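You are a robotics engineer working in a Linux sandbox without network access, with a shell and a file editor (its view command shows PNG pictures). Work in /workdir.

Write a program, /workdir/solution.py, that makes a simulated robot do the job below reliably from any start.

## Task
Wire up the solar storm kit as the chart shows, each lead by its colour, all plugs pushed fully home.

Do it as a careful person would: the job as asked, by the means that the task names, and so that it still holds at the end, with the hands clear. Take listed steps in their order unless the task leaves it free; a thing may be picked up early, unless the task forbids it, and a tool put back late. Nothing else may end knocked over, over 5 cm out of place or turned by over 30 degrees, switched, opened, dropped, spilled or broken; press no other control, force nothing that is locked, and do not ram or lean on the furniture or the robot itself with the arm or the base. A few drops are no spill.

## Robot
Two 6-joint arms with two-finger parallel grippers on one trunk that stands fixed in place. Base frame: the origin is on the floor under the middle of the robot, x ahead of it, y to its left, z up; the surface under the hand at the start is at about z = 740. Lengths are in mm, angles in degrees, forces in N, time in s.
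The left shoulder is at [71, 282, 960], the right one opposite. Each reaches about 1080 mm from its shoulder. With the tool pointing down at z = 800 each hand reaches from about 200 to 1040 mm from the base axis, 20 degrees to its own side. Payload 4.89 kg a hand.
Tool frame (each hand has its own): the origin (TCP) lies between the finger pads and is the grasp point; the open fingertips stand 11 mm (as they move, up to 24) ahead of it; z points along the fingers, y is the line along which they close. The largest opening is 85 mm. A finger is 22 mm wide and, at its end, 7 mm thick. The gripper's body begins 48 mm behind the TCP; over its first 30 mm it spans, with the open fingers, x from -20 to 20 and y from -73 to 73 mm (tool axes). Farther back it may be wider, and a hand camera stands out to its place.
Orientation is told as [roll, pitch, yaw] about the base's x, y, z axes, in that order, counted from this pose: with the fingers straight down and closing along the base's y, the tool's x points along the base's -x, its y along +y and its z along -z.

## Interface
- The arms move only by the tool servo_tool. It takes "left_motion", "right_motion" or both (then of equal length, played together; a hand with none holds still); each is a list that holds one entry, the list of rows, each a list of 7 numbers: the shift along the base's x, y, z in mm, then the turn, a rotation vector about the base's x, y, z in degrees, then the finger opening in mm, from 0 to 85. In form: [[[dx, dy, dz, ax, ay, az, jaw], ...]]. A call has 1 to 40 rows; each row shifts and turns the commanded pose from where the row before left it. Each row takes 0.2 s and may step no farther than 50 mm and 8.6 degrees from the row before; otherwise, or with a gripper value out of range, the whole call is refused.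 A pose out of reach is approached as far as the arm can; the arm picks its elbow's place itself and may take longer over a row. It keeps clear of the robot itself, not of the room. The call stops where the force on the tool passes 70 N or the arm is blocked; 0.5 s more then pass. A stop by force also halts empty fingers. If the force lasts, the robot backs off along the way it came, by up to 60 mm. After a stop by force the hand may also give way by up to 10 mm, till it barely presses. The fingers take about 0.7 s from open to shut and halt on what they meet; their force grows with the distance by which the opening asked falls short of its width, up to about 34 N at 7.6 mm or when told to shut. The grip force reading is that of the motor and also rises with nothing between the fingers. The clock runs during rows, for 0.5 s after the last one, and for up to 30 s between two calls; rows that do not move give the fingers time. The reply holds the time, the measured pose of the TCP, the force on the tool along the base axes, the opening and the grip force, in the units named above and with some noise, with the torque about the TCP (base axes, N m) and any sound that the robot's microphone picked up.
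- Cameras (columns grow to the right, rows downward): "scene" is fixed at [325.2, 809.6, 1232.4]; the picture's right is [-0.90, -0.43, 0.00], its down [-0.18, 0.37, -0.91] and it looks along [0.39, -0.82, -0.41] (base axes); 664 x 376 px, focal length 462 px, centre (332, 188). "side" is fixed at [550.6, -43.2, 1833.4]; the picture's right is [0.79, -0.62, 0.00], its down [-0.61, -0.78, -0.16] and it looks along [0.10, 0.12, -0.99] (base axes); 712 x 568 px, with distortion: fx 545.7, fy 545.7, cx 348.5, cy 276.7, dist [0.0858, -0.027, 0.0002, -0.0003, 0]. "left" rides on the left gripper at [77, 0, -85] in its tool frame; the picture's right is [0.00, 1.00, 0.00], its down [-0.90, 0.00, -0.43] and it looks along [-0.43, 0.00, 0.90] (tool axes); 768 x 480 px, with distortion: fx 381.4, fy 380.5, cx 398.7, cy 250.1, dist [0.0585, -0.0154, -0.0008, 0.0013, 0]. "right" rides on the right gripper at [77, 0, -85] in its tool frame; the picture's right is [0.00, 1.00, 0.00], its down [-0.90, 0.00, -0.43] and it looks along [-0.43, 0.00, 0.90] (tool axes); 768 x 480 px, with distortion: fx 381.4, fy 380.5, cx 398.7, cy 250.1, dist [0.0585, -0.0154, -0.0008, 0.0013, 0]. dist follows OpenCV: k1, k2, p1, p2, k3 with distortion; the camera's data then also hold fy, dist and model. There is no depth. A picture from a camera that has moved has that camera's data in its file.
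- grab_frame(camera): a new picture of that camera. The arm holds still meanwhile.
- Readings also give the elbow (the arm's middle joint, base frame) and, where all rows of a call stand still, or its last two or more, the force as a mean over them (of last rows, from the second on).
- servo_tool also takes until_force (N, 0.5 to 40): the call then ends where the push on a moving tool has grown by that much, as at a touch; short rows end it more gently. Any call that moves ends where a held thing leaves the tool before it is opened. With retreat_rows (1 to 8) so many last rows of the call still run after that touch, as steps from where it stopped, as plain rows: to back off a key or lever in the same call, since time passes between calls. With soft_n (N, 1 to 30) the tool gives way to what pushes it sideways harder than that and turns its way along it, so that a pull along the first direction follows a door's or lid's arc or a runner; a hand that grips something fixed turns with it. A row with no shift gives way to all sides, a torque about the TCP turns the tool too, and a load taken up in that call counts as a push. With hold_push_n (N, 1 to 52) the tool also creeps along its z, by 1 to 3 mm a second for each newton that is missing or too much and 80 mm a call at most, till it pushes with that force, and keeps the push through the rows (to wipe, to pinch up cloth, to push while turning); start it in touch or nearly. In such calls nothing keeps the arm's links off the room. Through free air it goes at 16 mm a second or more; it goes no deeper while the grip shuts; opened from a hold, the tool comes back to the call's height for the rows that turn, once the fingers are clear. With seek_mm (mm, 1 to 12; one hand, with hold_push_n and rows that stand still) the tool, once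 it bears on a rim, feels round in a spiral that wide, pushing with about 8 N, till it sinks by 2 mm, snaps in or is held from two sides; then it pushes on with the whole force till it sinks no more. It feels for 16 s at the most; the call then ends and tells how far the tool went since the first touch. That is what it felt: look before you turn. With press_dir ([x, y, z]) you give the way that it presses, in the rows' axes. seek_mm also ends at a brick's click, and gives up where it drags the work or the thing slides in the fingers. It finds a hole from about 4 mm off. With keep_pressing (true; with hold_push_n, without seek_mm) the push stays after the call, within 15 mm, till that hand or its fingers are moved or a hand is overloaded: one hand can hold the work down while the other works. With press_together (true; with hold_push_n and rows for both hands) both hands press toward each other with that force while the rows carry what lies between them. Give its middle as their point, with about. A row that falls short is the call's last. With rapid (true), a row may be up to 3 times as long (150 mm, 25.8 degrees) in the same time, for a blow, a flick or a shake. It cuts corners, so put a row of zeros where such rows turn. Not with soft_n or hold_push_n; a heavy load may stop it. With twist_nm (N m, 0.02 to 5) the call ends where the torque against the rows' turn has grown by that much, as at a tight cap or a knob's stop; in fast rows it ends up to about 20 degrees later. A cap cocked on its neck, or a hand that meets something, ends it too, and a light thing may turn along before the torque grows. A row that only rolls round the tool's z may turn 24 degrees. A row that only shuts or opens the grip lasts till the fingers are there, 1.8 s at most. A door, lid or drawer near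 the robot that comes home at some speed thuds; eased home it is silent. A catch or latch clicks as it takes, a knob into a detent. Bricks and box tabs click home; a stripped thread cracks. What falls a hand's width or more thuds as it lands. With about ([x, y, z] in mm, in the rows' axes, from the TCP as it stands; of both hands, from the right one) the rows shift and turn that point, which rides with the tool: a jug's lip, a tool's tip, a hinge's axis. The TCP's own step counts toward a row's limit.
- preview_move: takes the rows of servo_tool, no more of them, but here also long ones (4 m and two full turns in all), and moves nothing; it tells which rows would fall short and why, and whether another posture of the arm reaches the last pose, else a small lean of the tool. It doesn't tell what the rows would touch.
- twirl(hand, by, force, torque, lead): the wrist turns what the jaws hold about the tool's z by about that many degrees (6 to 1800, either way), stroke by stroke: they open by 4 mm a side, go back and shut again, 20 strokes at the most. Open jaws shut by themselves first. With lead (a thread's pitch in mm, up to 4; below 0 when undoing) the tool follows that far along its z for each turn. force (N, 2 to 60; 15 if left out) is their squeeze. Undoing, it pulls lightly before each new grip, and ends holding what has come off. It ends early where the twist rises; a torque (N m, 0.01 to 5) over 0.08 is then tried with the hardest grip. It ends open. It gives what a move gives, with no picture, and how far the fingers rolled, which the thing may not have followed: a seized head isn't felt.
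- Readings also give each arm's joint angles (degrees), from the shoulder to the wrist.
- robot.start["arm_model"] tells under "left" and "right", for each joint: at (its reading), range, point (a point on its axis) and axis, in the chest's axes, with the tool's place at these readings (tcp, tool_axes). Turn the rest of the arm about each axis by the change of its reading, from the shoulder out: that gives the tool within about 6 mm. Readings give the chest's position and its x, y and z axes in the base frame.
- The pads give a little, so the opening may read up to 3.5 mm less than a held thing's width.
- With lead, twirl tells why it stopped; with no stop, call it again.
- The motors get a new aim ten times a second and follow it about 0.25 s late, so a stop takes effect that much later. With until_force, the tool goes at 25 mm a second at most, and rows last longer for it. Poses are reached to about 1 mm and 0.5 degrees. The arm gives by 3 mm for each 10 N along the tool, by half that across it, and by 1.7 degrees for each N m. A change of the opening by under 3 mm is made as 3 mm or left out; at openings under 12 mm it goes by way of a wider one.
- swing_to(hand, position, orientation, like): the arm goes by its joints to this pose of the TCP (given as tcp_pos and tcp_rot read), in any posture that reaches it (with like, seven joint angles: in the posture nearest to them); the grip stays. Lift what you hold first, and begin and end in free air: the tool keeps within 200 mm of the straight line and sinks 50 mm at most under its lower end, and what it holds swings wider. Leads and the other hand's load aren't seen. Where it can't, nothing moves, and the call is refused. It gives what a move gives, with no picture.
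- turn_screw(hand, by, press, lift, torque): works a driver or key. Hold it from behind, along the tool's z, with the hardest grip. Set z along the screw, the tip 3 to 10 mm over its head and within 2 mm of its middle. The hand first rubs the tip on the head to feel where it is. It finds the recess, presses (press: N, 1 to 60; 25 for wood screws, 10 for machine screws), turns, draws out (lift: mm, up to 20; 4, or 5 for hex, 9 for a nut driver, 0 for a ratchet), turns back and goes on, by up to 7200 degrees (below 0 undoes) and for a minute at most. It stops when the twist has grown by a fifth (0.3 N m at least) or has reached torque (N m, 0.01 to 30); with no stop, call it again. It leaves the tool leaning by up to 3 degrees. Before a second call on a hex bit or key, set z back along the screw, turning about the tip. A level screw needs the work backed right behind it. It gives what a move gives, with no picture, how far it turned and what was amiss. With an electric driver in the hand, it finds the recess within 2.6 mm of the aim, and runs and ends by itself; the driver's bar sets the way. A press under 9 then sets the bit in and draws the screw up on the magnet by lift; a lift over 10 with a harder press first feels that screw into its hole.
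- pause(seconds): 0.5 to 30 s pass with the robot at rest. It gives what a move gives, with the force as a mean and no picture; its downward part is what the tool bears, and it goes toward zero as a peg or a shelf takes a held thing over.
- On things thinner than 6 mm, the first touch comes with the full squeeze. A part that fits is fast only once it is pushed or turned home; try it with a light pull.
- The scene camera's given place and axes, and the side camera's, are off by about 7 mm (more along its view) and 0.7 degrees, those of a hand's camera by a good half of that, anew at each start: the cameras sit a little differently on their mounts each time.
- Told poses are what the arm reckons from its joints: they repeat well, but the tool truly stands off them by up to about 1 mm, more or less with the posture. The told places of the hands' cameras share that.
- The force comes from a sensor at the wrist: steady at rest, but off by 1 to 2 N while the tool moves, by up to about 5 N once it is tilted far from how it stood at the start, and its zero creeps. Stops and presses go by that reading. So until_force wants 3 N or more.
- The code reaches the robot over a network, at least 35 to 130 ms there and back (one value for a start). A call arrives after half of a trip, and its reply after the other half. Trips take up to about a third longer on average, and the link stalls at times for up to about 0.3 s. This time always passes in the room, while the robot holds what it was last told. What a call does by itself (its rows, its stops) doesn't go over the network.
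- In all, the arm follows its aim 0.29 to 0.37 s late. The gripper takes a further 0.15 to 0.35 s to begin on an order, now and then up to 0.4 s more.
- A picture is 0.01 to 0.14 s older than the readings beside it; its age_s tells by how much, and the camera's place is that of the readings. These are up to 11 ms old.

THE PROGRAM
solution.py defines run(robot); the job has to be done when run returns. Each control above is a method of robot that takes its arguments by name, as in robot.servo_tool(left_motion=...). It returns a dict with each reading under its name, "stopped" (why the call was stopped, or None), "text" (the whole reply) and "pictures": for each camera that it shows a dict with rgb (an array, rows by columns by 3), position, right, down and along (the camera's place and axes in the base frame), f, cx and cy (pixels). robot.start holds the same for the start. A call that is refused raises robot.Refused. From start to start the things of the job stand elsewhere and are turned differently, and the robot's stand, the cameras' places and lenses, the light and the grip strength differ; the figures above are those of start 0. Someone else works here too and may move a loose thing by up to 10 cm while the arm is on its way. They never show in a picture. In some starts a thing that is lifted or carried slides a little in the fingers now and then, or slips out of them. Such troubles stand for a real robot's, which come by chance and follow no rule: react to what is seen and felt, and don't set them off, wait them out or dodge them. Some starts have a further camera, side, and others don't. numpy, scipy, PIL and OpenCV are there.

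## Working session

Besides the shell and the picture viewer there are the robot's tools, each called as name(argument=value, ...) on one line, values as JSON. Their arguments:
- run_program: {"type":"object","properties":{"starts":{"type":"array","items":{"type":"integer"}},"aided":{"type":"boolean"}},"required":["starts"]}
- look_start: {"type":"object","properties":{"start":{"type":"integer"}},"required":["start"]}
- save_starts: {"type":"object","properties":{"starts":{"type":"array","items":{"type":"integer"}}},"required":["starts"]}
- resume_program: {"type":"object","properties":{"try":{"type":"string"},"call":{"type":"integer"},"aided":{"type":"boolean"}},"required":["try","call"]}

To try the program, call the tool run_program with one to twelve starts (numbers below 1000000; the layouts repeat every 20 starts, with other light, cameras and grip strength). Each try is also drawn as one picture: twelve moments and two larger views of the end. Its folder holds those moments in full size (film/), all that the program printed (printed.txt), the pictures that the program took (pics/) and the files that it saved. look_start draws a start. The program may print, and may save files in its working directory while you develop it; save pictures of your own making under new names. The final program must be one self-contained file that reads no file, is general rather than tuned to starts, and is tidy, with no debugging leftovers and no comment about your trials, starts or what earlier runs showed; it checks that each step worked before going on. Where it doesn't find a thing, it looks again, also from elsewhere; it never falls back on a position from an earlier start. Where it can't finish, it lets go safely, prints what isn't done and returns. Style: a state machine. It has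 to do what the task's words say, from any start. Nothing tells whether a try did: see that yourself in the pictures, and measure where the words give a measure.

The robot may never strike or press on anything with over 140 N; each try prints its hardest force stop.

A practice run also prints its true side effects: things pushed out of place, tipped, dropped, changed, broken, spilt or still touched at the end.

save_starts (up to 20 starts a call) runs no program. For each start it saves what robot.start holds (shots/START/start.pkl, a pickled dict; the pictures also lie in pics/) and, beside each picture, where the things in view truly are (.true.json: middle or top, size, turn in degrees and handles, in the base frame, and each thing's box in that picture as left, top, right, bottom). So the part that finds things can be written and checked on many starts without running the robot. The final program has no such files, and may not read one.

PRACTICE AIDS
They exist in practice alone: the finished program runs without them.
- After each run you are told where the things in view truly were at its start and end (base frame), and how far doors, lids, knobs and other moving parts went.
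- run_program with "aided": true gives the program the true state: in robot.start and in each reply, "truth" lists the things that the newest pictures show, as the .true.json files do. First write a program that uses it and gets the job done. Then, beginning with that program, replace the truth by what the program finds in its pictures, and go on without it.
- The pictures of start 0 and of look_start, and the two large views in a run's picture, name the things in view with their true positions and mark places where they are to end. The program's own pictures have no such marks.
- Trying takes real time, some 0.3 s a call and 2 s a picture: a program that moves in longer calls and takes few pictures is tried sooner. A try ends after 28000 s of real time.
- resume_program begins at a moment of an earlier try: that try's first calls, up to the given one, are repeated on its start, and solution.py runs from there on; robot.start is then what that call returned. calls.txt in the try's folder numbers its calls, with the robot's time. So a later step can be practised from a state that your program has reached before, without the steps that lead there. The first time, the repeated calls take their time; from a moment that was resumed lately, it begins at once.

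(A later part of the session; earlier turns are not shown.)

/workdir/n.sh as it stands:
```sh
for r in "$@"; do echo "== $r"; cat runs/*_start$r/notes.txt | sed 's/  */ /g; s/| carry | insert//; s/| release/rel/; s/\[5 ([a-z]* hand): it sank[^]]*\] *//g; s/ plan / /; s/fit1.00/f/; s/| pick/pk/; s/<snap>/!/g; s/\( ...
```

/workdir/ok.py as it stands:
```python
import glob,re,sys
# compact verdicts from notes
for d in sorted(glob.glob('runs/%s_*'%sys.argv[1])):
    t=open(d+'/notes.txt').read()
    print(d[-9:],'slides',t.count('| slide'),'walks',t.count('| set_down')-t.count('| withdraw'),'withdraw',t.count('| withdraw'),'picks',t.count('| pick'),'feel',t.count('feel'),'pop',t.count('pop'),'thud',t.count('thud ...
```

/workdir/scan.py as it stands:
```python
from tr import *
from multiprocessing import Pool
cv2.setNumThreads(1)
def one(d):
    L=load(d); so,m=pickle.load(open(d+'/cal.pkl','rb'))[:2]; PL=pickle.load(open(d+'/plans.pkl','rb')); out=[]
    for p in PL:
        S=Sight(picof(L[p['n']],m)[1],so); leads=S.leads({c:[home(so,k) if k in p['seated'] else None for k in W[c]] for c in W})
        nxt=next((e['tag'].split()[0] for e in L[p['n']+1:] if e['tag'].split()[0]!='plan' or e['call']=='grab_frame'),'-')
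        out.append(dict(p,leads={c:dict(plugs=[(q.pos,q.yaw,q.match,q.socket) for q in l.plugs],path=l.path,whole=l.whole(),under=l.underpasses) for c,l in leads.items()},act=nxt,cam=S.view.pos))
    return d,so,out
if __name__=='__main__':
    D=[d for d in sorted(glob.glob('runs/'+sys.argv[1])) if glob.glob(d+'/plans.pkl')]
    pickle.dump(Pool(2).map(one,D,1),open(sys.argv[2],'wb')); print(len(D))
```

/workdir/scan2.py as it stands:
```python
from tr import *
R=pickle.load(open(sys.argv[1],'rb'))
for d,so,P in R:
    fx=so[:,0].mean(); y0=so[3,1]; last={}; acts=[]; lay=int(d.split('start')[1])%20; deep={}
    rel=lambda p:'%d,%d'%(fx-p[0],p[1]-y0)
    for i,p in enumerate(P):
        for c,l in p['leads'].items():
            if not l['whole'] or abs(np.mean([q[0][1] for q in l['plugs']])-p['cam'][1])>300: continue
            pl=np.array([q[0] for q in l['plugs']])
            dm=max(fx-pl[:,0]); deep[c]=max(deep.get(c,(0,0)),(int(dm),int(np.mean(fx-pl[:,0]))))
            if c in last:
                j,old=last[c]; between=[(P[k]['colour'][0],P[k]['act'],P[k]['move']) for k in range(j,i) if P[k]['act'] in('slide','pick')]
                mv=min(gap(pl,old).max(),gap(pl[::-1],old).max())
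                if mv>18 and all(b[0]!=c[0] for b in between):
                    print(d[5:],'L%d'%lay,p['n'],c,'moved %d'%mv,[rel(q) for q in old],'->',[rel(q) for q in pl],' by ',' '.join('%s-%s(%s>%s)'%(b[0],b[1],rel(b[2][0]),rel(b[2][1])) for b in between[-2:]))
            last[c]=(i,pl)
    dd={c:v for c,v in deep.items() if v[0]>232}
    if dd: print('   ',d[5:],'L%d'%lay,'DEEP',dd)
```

run_program(starts=[340,341,342,343,344,345,346,347,348,349,355,356], aided=false)

```text
start 340: the program ran to its end; ended at 375 s after 213 calls; force stops 0; side effects: none; picture: runs/023_start340/film.png
truly, at the start (base frame, mm): red lead middle [515.0, 213.0, 741.0]; red plug middle [581.0, 324.0, 747.0], turned -53.0 degrees; red plug middle [635.0, 231.0, 747.0], turned -55.0 degrees; yellow lead middle [585.0, 140.0, 744.0]; yellow plug middle [709.0, 163.0, 746.0], turned -105.0 degrees; yellow plug middle [682.0, 62.0, 746.0], turned -105.0 degrees; white lead middle [593.0, 80.0, 744.0]; white plug middle [715.0, 102.0, 746.0], turned -104.0 degrees; white plug middle [690.0, 1.0, 746.0], turned -104.0 degrees; green lead middle [588.0, -117.0, 743.0]; green plug middle [708.0, -84.0, 746.0], turned -99.0 degrees; green plug middle [692.0, -186.0, 746.0], turned -99.0 degrees; blue lead middle [638.0, -275.0, 743.0]; blue plug middle [761.0, -260.0, 746.0], turned -107.0 degrees; blue plug middle [730.0, -359.0, 746.0], turned -107.0 degrees
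truly, at the end (base frame, mm): red lead middle [689.0, 198.0, 764.0]; red plug middle [796.0, 285.0, 785.0], turned -90.0 degrees; red plug middle [796.0, 110.0, 786.0], turned -90.0 degrees; yellow lead middle [704.0, 289.0, 762.0]; yellow plug middle [796.0, 420.0, 785.0], turned -89.0 degrees; yellow plug middle [796.0, 158.0, 785.0], turned -90.0 degrees; white lead middle [700.0, -161.0, 777.0]; white plug middle [796.0, -240.0, 786.0], turned -90.0 degrees; white plug middle [796.0, -85.0, 785.0], turned -89.0 degrees; green lead middle [685.0, 12.0, 763.0]; green plug middle [796.0, 62.0, 785.0], turned -90.0 degrees; green plug middle [796.0, -39.0, 786.0], turned -90.0 degrees; blue lead middle [698.0, -248.0, 763.0]; blue plug middle [796.0, -131.0, 786.0], turned -90.0 degrees; blue plug middle [796.0, -365.0, 786.0], turned -90.0 degrees

start 341: the program ran to its end; ended at 367 s after 222 calls; force stops 0; side effects: none; picture: runs/023_start341/film.png
truly, at the start (base frame, mm): red lead middle [638.0, 278.0, 744.0]; red plug middle [736.0, 355.0, 746.0], turned -78.0 degrees; red plug middle [761.0, 253.0, 746.0], turned -78.0 degrees; yellow lead middle [615.0, 263.0, 743.0]; yellow plug middle [737.0, 285.0, 746.0], turned -100.0 degrees; yellow plug middle [715.0, 190.0, 746.0], turned -103.0 degrees; white lead middle [673.0, 114.0, 743.0]; white plug middle [791.0, 154.0, 746.0], turned -96.0 degrees; white plug middle [780.0, 51.0, 746.0], turned -96.0 degrees; green lead middle [660.0, -71.0, 744.0]; green plug middle [757.0, 9.0, 746.0], turned -76.0 degrees; green plug middle [782.0, -92.0, 746.0], turned -75.0 degrees; blue lead middle [574.0, -164.0, 742.0]; blue plug middle [698.0, -149.0, 747.0], turned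 -111.0 degrees; blue plug middle [668.0, -246.0, 746.0], turned -108.0 degrees
truly, at the end (base frame, mm): red lead middle [740.0, 248.0, 762.0]; red plug middle [846.0, 335.0, 785.0], turned -90.0 degrees; red plug middle [846.0, 160.0, 785.0], turned -90.0 degrees; yellow lead middle [752.0, 339.0, 767.0]; yellow plug middle [846.0, 470.0, 785.0], turned -90.0 degrees; yellow plug middle [846.0, 208.0, 786.0], turned -90.0 degrees; white lead middle [758.0, -125.0, 769.0]; white plug middle [846.0, -190.0, 785.0], turned -90.0 degrees; white plug middle [846.0, -35.0, 785.0], turned -90.0 degrees; green lead middle [735.0, 61.0, 763.0]; green plug middle [846.0, 112.0, 785.0], turned -90.0 degrees; green plug middle [846.0, 11.0, 785.0], turned -91.0 degrees; blue lead middle [748.0, -196.0, 761.0]; blue plug middle [846.0, -81.0, 785.0], turned -90.0 degrees; blue plug middle [846.0, -315.0, 785.0], turned -90.0 degrees

start 342: the program ran to its end; ended at 353 s after 205 calls; force stops 0; side effects: none; picture: runs/023_start342/film.png
truly, at the start (base frame, mm): red lead middle [549.0, 321.0, 742.0]; red plug middle [662.0, 374.0, 746.0], turned -89.0 degrees; red plug middle [663.0, 270.0, 746.0], turned -89.0 degrees; yellow lead middle [538.0, 176.0, 742.0]; yellow plug middle [660.0, 194.0, 746.0], turned -104.0 degrees; yellow plug middle [634.0, 93.0, 746.0], turned -106.0 degrees; white lead middle [566.0, 188.0, 744.0]; white plug middle [678.0, 238.0, 746.0], turned -95.0 degrees; white plug middle [681.0, 133.0, 746.0], turned -88.0 degrees; green lead middle [627.0, -84.0, 743.0]; green plug middle [744.0, -39.0, 746.0], turned -93.0 degrees; green plug middle [738.0, -142.0, 746.0], turned -93.0 degrees; blue lead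 middle [581.0, -209.0, 743.0]; blue plug middle [704.0, -189.0, 746.0], turned -105.0 degrees; blue plug middle [677.0, -289.0, 746.0], turned -105.0 degrees
truly, at the end (base frame, mm): red lead middle [690.0, 248.0, 763.0]; red plug middle [796.0, 335.0, 785.0], turned -90.0 degrees; red plug middle [796.0, 160.0, 785.0], turned -90.0 degrees; yellow lead middle [704.0, 339.0, 763.0]; yellow plug middle [796.0, 470.0, 785.0], turned -90.0 degrees; yellow plug middle [796.0, 208.0, 786.0], turned -91.0 degrees; white lead middle [701.0, -110.0, 775.0]; white plug middle [796.0, -190.0, 785.0], turned -90.0 degrees; white plug middle [796.0, -35.0, 785.0], turned -90.0 degrees; green lead middle [685.0, 61.0, 763.0]; green plug middle [796.0, 112.0, 785.0], turned -90.0 degrees; green plug middle [796.0, 11.0, 785.0], turned -90.0 degrees; blue lead middle [698.0, -197.0, 763.0]; blue plug middle [796.0, -81.0, 786.0], turned -91.0 degrees; blue plug middle [796.0, -315.0, 786.0], turned -90.0 degrees

start 343: the program ran to its end; ended at 385 s after 228 calls; force stops 0; side effects: none; picture: runs/023_start343/film.png
truly, at the start (base frame, mm): red lead middle [524.0, 402.0, 743.0]; red plug middle [647.0, 421.0, 746.0], turned -106.0 degrees; red plug middle [619.0, 321.0, 746.0], turned -106.0 degrees; yellow lead middle [448.0, 88.0, 743.0]; yellow plug middle [574.0, 83.0, 746.0], turned -116.0 degrees; yellow plug middle [525.0, -7.0, 747.0], turned -117.0 degrees; white lead middle [536.0, -15.0, 743.0]; white plug middle [654.0, 27.0, 746.0], turned -95.0 degrees; white plug middle [644.0, -77.0, 746.0], turned -95.0 degrees; green lead middle [464.0, -213.0, 744.0]; green plug middle [524.0, -107.0, 746.0], turned -53.0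 degrees; green plug middle [588.0, -186.0, 747.0], turned -57.0 degrees; blue lead middle [490.0, -289.0, 744.0]; blue plug middle [613.0, -265.0, 746.0], turned -103.0 degrees; blue plug middle [588.0, -366.0, 746.0], turned -104.0 degrees
truly, at the end (base frame, mm): red lead middle [611.0, 151.0, 765.0]; red plug middle [696.0, 60.0, 785.0], turned -91.0 degrees; red plug middle [696.0, 235.0, 785.0], turned -89.0 degrees; yellow lead middle [603.0, 238.0, 765.0]; yellow plug middle [696.0, 370.0, 785.0], turned -90.0 degrees; yellow plug middle [696.0, 108.0, 785.0], turned -90.0 degrees; white lead middle [600.0, -208.0, 776.0]; white plug middle [696.0, -290.0, 785.0], turned -90.0 degrees; white plug middle [696.0, -135.0, 785.0], turned -90.0 degrees; green lead middle [586.0, -46.0, 762.0]; green plug middle [696.0, 12.0, 784.0], turned -90.0 degrees; green plug middle [696.0, -89.0, 785.0], turned -90.0 degrees; blue lead middle [598.0, -297.0, 761.0]; blue plug middle [696.0, -181.0, 785.0], turned -90.0 degrees; blue plug middle [696.0, -415.0, 785.0], turned -90.0 degrees

start 344: the program ran to its end; ended at 362 s after 223 calls; force stops 0; side effects: none; picture: runs/023_start344/film.png
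truly, at the start (base frame, mm): red lead middle [431.0, 397.0, 743.0]; red plug middle [525.0, 479.0, 746.0], turned -74.0 degrees; red plug middle [554.0, 379.0, 746.0], turned -74.0 degrees; yellow lead middle [413.0, 216.0, 743.0]; yellow plug middle [536.0, 233.0, 746.0], turned -107.0 degrees; yellow plug middle [507.0, 134.0, 746.0], turned -107.0 degrees; white lead middle [481.0, 83.0, 745.0]; white plug middle [581.0, 146.0, 746.0], turned -79.0 degrees; white plug middle [601.0, 44.0, 746.0], turned -79.0 degrees; green lead middle [492.0, 26.0, 743.0]; green plug middle [599.0, 90.0, 746.0], turned -84.0 degrees; green plug middle [611.0, -13.0, 746.0], turned -84.0 degrees; blue lead middle [494.0, -103.0, 743.0]; blue plug middle [616.0, -130.0, 746.0], turned -127.0 degrees; blue plug middle [553.0, -213.0, 746.0], turned -127.0 degrees
truly, at the end (base frame, mm): red lead middle [539.0, 248.0, 763.0]; red plug middle [646.0, 335.0, 785.0], turned -90.0 degrees; red plug middle [646.0, 160.0, 785.0], turned -90.0 degrees; yellow lead middle [552.0, 340.0, 769.0]; yellow plug middle [646.0, 470.0, 786.0], turned -90.0 degrees; yellow plug middle [646.0, 208.0, 785.0], turned -90.0 degrees; white lead middle [550.0, -114.0, 780.0]; white plug middle [646.0, -190.0, 786.0], turned -90.0 degrees; white plug middle [646.0, -35.0, 785.0], turned -90.0 degrees; green lead middle [535.0, 60.0, 763.0]; green plug middle [646.0, 112.0, 786.0], turned -90.0 degrees; green plug middle [646.0, 11.0, 785.0], turned -90.0 degrees; blue lead middle [548.0, -197.0, 762.0]; blue plug middle [646.0, -81.0, 785.0], turned -90.0 degrees; blue plug middle [646.0, -315.0, 785.0], turned -90.0 degrees

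start 345: the program ran to its end; ended at 339 s after 203 calls; force stops 0; side effects: none; picture: runs/023_start345/film.png
truly, at the start (base frame, mm): red lead middle [551.0, 360.0, 743.0]; red plug middle [672.0, 392.0, 746.0], turned -100.0 degrees; red plug middle [654.0, 290.0, 746.0], turned -100.0 degrees; yellow lead middle [543.0, 215.0, 743.0]; yellow plug middle [665.0, 242.0, 746.0], turned -102.0 degrees; yellow plug middle [643.0, 140.0, 746.0], turned -102.0 degrees; white lead middle [525.0, 13.0, 743.0]; white plug middle [640.0, 67.0, 746.0], turned -89.0 degrees; white plug middle [637.0, -37.0, 746.0], turned -86.0 degrees; green lead middle [446.0, -87.0, 738.0]; green plug middle [543.0, -12.0, 747.0], turned -79.0 degrees; green plug middle [571.0, -124.0, 746.0], turned -84.0 degrees; blue lead middle [499.0, -261.0, 742.0]; blue plug middle [584.0, -169.0, 746.0], turned -67.0 degrees; blue plug middle [624.0, -265.0, 746.0], turned -67.0 degrees
truly, at the end (base frame, mm): red lead middle [640.0, 147.0, 761.0]; red plug middle [746.0, 235.0, 785.0], turned -90.0 degrees; red plug middle [746.0, 60.0, 784.0], turned -90.0 degrees; yellow lead middle [652.0, 239.0, 766.0]; yellow plug middle [746.0, 370.0, 785.0], turned -90.0 degrees; yellow plug middle [746.0, 108.0, 785.0], turned -90.0 degrees; white lead middle [661.0, -231.0, 764.0]; white plug middle [746.0, -290.0, 785.0], turned -90.0 degrees; white plug middle [746.0, -135.0, 785.0], turned -90.0 degrees; green lead middle [635.0, -40.0, 762.0]; green plug middle [746.0, 12.0, 785.0], turned -90.0 degrees; green plug middle [746.0, -89.0, 785.0], turned -90.0 degrees; blue lead middle [648.0, -299.0, 761.0]; blue plug middle [746.0, -181.0, 784.0], turned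 -90.0 degrees; blue plug middle [746.0, -415.0, 785.0], turned -90.0 degrees

start 346: the program ran to its end; ended at 352 s after 205 calls; force stops 0; side effects: none; picture: runs/023_start346/film.png
truly, at the start (base frame, mm): red lead middle [516.0, 451.0, 743.0]; red plug middle [639.0, 473.0, 746.0], turned -104.0 degrees; red plug middle [613.0, 372.0, 746.0], turned -104.0 degrees; yellow lead middle [554.0, 261.0, 744.0]; yellow plug middle [676.0, 289.0, 746.0], turned -101.0 degrees; yellow plug middle [655.0, 187.0, 746.0], turned -101.0 degrees; white lead middle [552.0, 194.0, 743.0]; white plug middle [671.0, 231.0, 746.0], turned -97.0 degrees; white plug middle [658.0, 128.0, 746.0], turned -97.0 degrees; green lead middle [585.0, 43.0, 743.0]; green plug middle [705.0, 80.0, 746.0], turned -97.0 degrees; green plug middle [691.0, -23.0, 746.0], turned -97.0 degrees; blue lead middle [569.0, -186.0, 743.0]; blue plug middle [642.0, -85.0, 746.0], turned -61.0 degrees; blue plug middle [694.0, -176.0, 746.0], turned -61.0 degrees
truly, at the end (base frame, mm): red lead middle [639.0, 247.0, 763.0]; red plug middle [746.0, 335.0, 785.0], turned -90.0 degrees; red plug middle [746.0, 160.0, 785.0], turned -90.0 degrees; yellow lead middle [651.0, 340.0, 769.0]; yellow plug middle [745.0, 470.0, 786.0], turned -90.0 degrees; yellow plug middle [745.0, 208.0, 786.0], turned -91.0 degrees; white lead middle [652.0, -118.0, 774.0]; white plug middle [746.0, -190.0, 786.0], turned -90.0 degrees; white plug middle [746.0, -35.0, 785.0], turned -90.0 degrees; green lead middle [635.0, 63.0, 764.0]; green plug middle [746.0, 112.0, 785.0], turned -90.0 degrees; green plug middle [746.0, 11.0, 786.0], turned -90.0 degrees; blue lead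 middle [648.0, -198.0, 763.0]; blue plug middle [746.0, -81.0, 786.0], turned -90.0 degrees; blue plug middle [746.0, -315.0, 786.0], turned -90.0 degrees

start 347: the program ran to its end; ended at 345 s after 201 calls; force stops 0; side effects: none; picture: runs/023_start347/film.png
truly, at the start (base frame, mm): red lead middle [610.0, 171.0, 744.0]; red plug middle [718.0, 230.0, 746.0], turned -87.0 degrees; red plug middle [728.0, 127.0, 746.0], turned -87.0 degrees; yellow lead middle [582.0, 140.0, 743.0]; yellow plug middle [703.0, 172.0, 746.0], turned -97.0 degrees; yellow plug middle [686.0, 72.0, 746.0], turned -99.0 degrees; white lead middle [633.0, -57.0, 743.0]; white plug middle [731.0, 22.0, 746.0], turned -77.0 degrees; white plug middle [754.0, -80.0, 746.0], turned -77.0 degrees; green lead middle [597.0, -132.0, 744.0]; green plug middle [721.0, -143.0, 747.0], turned -120.0 degrees; green plug middle [670.0, -233.0, 746.0], turned -120.0 degrees; blue lead middle [579.0, -363.0, 743.0]; blue plug middle [697.0, -323.0, 746.0], turned -96.0 degrees; blue plug middle [686.0, -427.0, 746.0], turned -96.0 degrees
truly, at the end (base frame, mm): red lead middle [690.0, 97.0, 763.0]; red plug middle [796.0, 185.0, 786.0], turned -90.0 degrees; red plug middle [796.0, 10.0, 785.0], turned -90.0 degrees; yellow lead middle [702.0, 189.0, 767.0]; yellow plug middle [796.0, 320.0, 785.0], turned -90.0 degrees; yellow plug middle [796.0, 58.0, 785.0], turned -90.0 degrees; white lead middle [703.0, -270.0, 772.0]; white plug middle [796.0, -340.0, 785.0], turned -90.0 degrees; white plug middle [796.0, -185.0, 785.0], turned -90.0 degrees; green lead middle [685.0, -88.0, 763.0]; green plug middle [796.0, -38.0, 785.0], turned -90.0 degrees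; green plug middle [796.0, -139.0, 785.0], turned -90.0 degrees; blue lead middle [698.0, -347.0, 762.0]; blue plug middle [796.0, -231.0, 785.0], turned -90.0 degrees; blue plug middle [796.0, -465.0, 785.0], turned -91.0 degrees

start 348: the program ran to its end; ended at 385 s after 217 calls; force stops 0; side effects: none; picture: runs/023_start348/film.png
truly, at the start (base frame, mm): red lead middle [496.0, 345.0, 744.0]; red plug middle [580.0, 439.0, 746.0], turned -65.0 degrees; red plug middle [618.0, 345.0, 747.0], turned -65.0 degrees; yellow lead middle [528.0, 276.0, 743.0]; yellow plug middle [652.0, 292.0, 746.0], turned -106.0 degrees; yellow plug middle [622.0, 193.0, 746.0], turned -107.0 degrees; white lead middle [543.0, 86.0, 743.0]; white plug middle [649.0, 152.0, 746.0], turned -82.0 degrees; white plug middle [662.0, 49.0, 746.0], turned -82.0 degrees; green lead middle [450.0, -13.0, 743.0]; green plug middle [548.0, 61.0, 747.0], turned -78.0 degrees; green plug middle [573.0, -41.0, 746.0], turned -78.0 degrees; blue lead middle [438.0, -206.0, 742.0]; blue plug middle [562.0, -220.0, 746.0], turned -121.0 degrees; blue plug middle [509.0, -309.0, 746.0], turned -121.0 degrees
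truly, at the end (base frame, mm): red lead middle [589.0, 198.0, 763.0]; red plug middle [696.0, 285.0, 786.0], turned -90.0 degrees; red plug middle [696.0, 110.0, 786.0], turned -90.0 degrees; yellow lead middle [602.0, 289.0, 767.0]; yellow plug middle [696.0, 420.0, 785.0], turned -90.0 degrees; yellow plug middle [695.0, 158.0, 785.0], turned -90.0 degrees; white lead middle [602.0, -168.0, 775.0]; white plug middle [696.0, -240.0, 785.0], turned -90.0 degrees; white plug middle [696.0, -85.0, 786.0], turned -90.0 degrees; green lead middle [585.0, 10.0, 764.0]; green plug middle [696.0, 62.0, 786.0], turned -90.0 degrees; green plug middle [696.0, -39.0, 785.0], turned -90.0 degrees; blue lead middle [598.0, -248.0, 762.0]; blue plug middle [696.0, -131.0, 785.0], turned -90.0 degrees; blue plug middle [696.0, -365.0, 785.0], turned -90.0 degrees

start 349: the program ran to its end; ended at 369 s after 224 calls; force stops 0; side effects: none; picture: runs/023_start349/film.png
truly, at the start (base frame, mm): red lead middle [520.0, 273.0, 743.0]; red plug middle [592.0, 376.0, 746.0], turned -60.0 degrees; red plug middle [645.0, 286.0, 746.0], turned -60.0 degrees; yellow lead middle [495.0, 96.0, 744.0]; yellow plug middle [623.0, 106.0, 746.0], turned -110.0 degrees; yellow plug middle [577.0, -1.0, 747.0], turned -115.0 degrees; white lead middle [534.0, -22.0, 743.0]; white plug middle [636.0, 53.0, 746.0], turned -82.0 degrees; white plug middle [656.0, -57.0, 746.0], turned -81.0 degrees; green lead middle [530.0, -150.0, 743.0]; green plug middle [642.0, -94.0, 746.0], turned -88.0 degrees; green plug middle [646.0, -198.0, 746.0], turned -88.0 degrees; blue lead middle [504.0, -376.0, 743.0]; blue plug middle [608.0, -306.0, 746.0], turned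 -81.0 degrees; blue plug middle [624.0, -409.0, 746.0], turned -81.0 degrees
truly, at the end (base frame, mm): red lead middle [590.0, 149.0, 762.0]; red plug middle [696.0, 235.0, 785.0], turned -90.0 degrees; red plug middle [696.0, 60.0, 785.0], turned -90.0 degrees; yellow lead middle [603.0, 238.0, 762.0]; yellow plug middle [695.0, 370.0, 785.0], turned -89.0 degrees; yellow plug middle [696.0, 108.0, 785.0], turned -90.0 degrees; white lead middle [603.0, -219.0, 772.0]; white plug middle [696.0, -290.0, 785.0], turned -90.0 degrees; white plug middle [695.0, -135.0, 785.0], turned -89.0 degrees; green lead middle [585.0, -38.0, 763.0]; green plug middle [696.0, 12.0, 785.0], turned -90.0 degrees; green plug middle [696.0, -89.0, 785.0], turned -90.0 degrees; blue lead middle [598.0, -298.0, 762.0]; blue plug middle [696.0, -181.0, 785.0], turned -90.0 degrees; blue plug middle [696.0, -415.0, 785.0], turned -90.0 degrees

start 355: the program ran to its end; ended at 425 s after 259 calls; force stops 0; side effects: none; picture: runs/023_start355/film.png
truly, at the start (base frame, mm): red lead middle [576.0, 240.0, 741.0]; red plug middle [685.0, 300.0, 746.0], turned -86.0 degrees; red plug middle [693.0, 197.0, 746.0], turned -86.0 degrees; yellow lead middle [598.0, 12.0, 743.0]; yellow plug middle [698.0, 87.0, 747.0], turned -77.0 degrees; yellow plug middle [721.0, -15.0, 746.0], turned -78.0 degrees; white lead middle [710.0, 124.0, 743.0]; white plug middle [828.0, 164.0, 746.0], turned -96.0 degrees; white plug middle [818.0, 60.0, 746.0], turned -96.0 degrees; green lead middle [662.0, -135.0, 744.0]; green plug middle [779.0, -95.0, 746.0], turned -91.0 degrees; green plug middle [772.0, -192.0, 746.0], turned -96.0 degrees; blue lead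 middle [605.0, -237.0, 743.0]; blue plug middle [725.0, -263.0, 746.0], turned -128.0 degrees; blue plug middle [667.0, -347.0, 746.0], turned -127.0 degrees
truly, at the end (base frame, mm): red lead middle [739.0, 146.0, 763.0]; red plug middle [846.0, 235.0, 785.0], turned -90.0 degrees; red plug middle [846.0, 60.0, 785.0], turned -90.0 degrees; yellow lead middle [754.0, 239.0, 762.0]; yellow plug middle [846.0, 370.0, 785.0], turned -90.0 degrees; yellow plug middle [846.0, 108.0, 785.0], turned -90.0 degrees; white lead middle [751.0, -214.0, 775.0]; white plug middle [846.0, -290.0, 785.0], turned -90.0 degrees; white plug middle [846.0, -135.0, 785.0], turned -89.0 degrees; green lead middle [735.0, -37.0, 762.0]; green plug middle [846.0, 12.0, 785.0], turned -90.0 degrees; green plug middle [846.0, -89.0, 785.0], turned -90.0 degrees; blue lead middle [748.0, -298.0, 762.0]; blue plug middle [846.0, -181.0, 785.0], turned -90.0 degrees; blue plug middle [846.0, -415.0, 785.0], turned -90.0 degrees

start 356: the program ran to its end; ended at 351 s after 203 calls; force stops 0; side effects: none; picture: runs/023_start356/film.png
truly, at the start (base frame, mm): red lead middle [647.0, 490.0, 743.0]; red plug middle [762.0, 539.0, 746.0], turned -92.0 degrees; red plug middle [759.0, 435.0, 746.0], turned -92.0 degrees; yellow lead middle [587.0, 112.0, 743.0]; yellow plug middle [684.0, 191.0, 746.0], turned -75.0 degrees; yellow plug middle [710.0, 90.0, 746.0], turned -75.0 degrees; white lead middle [609.0, 69.0, 748.0]; white plug middle [714.0, 133.0, 746.0], turned -84.0 degrees; white plug middle [724.0, 29.0, 747.0], turned -84.0 degrees; green lead middle [579.0, -84.0, 743.0]; green plug middle [658.0, 13.0, 746.0], turned -64.0 degrees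; green plug middle [704.0, -80.0, 746.0], turned -64.0 degrees; blue lead middle [651.0, -258.0, 743.0]; blue plug middle [759.0, -197.0, 746.0], turned -85.0 degrees; blue plug middle [768.0, -300.0, 746.0], turned -85.0 degrees
truly, at the end (base frame, mm): red lead middle [710.0, 251.0, 765.0]; red plug middle [796.0, 160.0, 785.0], turned -90.0 degrees; red plug middle [796.0, 335.0, 785.0], turned -90.0 degrees; yellow lead middle [703.0, 339.0, 765.0]; yellow plug middle [796.0, 470.0, 785.0], turned -90.0 degrees; yellow plug middle [796.0, 208.0, 785.0], turned -90.0 degrees; white lead middle [705.0, -117.0, 776.0]; white plug middle [796.0, -190.0, 785.0], turned -90.0 degrees; white plug middle [796.0, -35.0, 785.0], turned -90.0 degrees; green lead middle [685.0, 66.0, 763.0]; green plug middle [796.0, 112.0, 785.0], turned -90.0 degrees; green plug middle [796.0, 12.0, 785.0], turned -91.0 degrees; blue lead middle [698.0, -197.0, 762.0]; blue plug middle [796.0, -81.0, 785.0], turned -90.0 degrees; blue plug middle [796.0, -315.0, 785.0], turned -90.0 degrees
```

```bash
cd /workdir && python ok.py 023; python scan.py '023_*' scan23.pkl && python scan2.py scan23.pkl | grep -v DEEP | cut -c1-170; echo "== 355"; sed 's/  */ /g; s/| carry | insert//; s/| release/rel/; s/ plan / /; s/fit1.00/f/; s/| pick/pk/; s/<snap>/!/g' runs/023_start355/notes.txt | grep -E '^[0-9]* [0-9]*s [YWR] .*\{' | cut -c1-120
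```

```text
_start340 slides 1 walks 1 withdraw 0 picks 11 feel 0 pop 0 thud 0 none 0 ['374'] 
_start341 slides 2 walks 1 withdraw 0 picks 11 feel 0 pop 0 thud 0 none 0 ['366'] 
_start342 slides 1 walks 0 withdraw 0 picks 10 feel 4 pop 0 thud 0 none 0 ['352'] 
_start343 slides 2 walks 2 withdraw 0 picks 12 feel 0 pop 0 thud 0 none 0 ['384'] 
_start344 slides 4 walks 0 withdraw 0 picks 10 feel 0 pop 0 thud 0 none 0 ['362'] 
_start345 slides 2 walks 0 withdraw 0 picks 10 feel 0 pop 0 thud 0 none 0 ['338'] 
_start346 slides 2 walks 0 withdraw 0 picks 10 feel 0 pop 0 thud 0 none 0 ['351'] 
_start347 slides 2 walks 0 withdraw 0 picks 10 feel 0 pop 0 thud 0 none 0 ['345'] 
_start348 slides 3 walks 0 withdraw 0 picks 10 feel 0 pop 0 thud 0 none 0 ['384'] 
_start349 slides 3 walks 1 withdraw 0 picks 11 feel 0 pop 0 thud 0 none 0 ['368'] 
_start355 slides 6 walks 1 withdraw 0 picks 11 feel 0 pop 0 thud 0 none 0 ['424'] 
_start356 slides 1 walks 1 withdraw 0 picks 11 feel 0 pop 0 thud 0 none 0 ['351'] 
12
023_start340 L0 118 red moved 45 ['229,211', '193,20'] -> ['229,212', '177,62']  by  y-pick(106,53>14,309)
023_start341 L1 62 blue moved 30 ['175,-229', '193,-404'] -> ['166,-200', '192,-403']  by  g-pick(104,-151>14,-48)
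== 355
28 44s Y {162,26@12 139,-74@11 u:} 2.67 slide^ 226,12>296,-13 | slide g3.2 
38 62s Y {233,7@17 139,-74@11 u:} 1.27 139,-74>96,43@43 pk f/2 g13.1 | set_down 
50 82s Y {231,42@69 97,43@60 u:} 2.02 slide 260,-77>287,-99 | slide g2.9 
61 100s Y {265,25@70 109,29@55 u:} 0.74 265,25>#0 pk fit0.98/2 g13.1  ! push7.2 rel 0:-0.8 
76 125s Y {in 101,35@-42 u:} 0.00 101,35>#2 pk f/0 g12.8  ! push9.4 rel 2:-1.5 
147 246s W {32,103@-6 43,0@-10 u:y} 1.93 slide 102,11>254,-15 | slide g3.2 
157 262s W {82,89@-2 191,-26@-14 u:y} 1.79 slide 200,106>308,67 | slide g2.9 
168 278s W {192,74@6 189,-30@-4 u:} 0.31 189,-30>#6 pk f/1 g12.8  ! push8.1 rel 6:-1.4 
183 301s W {in 183,65@77 u:} 0.10 183,65>#8 pk fit0.98/1 g13.1  ! push8.1 rel 8:-0.8 
197 330s R {174,240@4 164,137@4 u:} 1.15 slide 258,235>332,222 | slide g3.2 
208 345s R {249,237@10 165,137@4 u:} 1.57 slide 267,122>300,134 | slide g3.2 
219 360s R {249,237@12 197,148@3 u:} 0.13 197,148>#3 pk f/2 g12.8  ! push7.3 rel 3:-1.4 
234 385s R {241,239@92 in u:} 0.16 241,239>#1 pk f/2 g12.8  ! push6.5 rel 1:-0.8 
```

```bash
cd /workdir && cat src/*.py | cmp - final.py && cp final.py solution.py && cp final.py final_023.py && wc -l solution.py && grep -n -E "pickle|open\(|truth|_LOG|_Spy|imwrite" solution.py; grep -c "print(" solution.py; python -c "import solution; print('imports', callable(solution.run))"; python -m pyflakes solution.py 2>&1 | head -5
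```

```text
1450 solution.py
5
imports True
python3.13: No module named pyflakes
```

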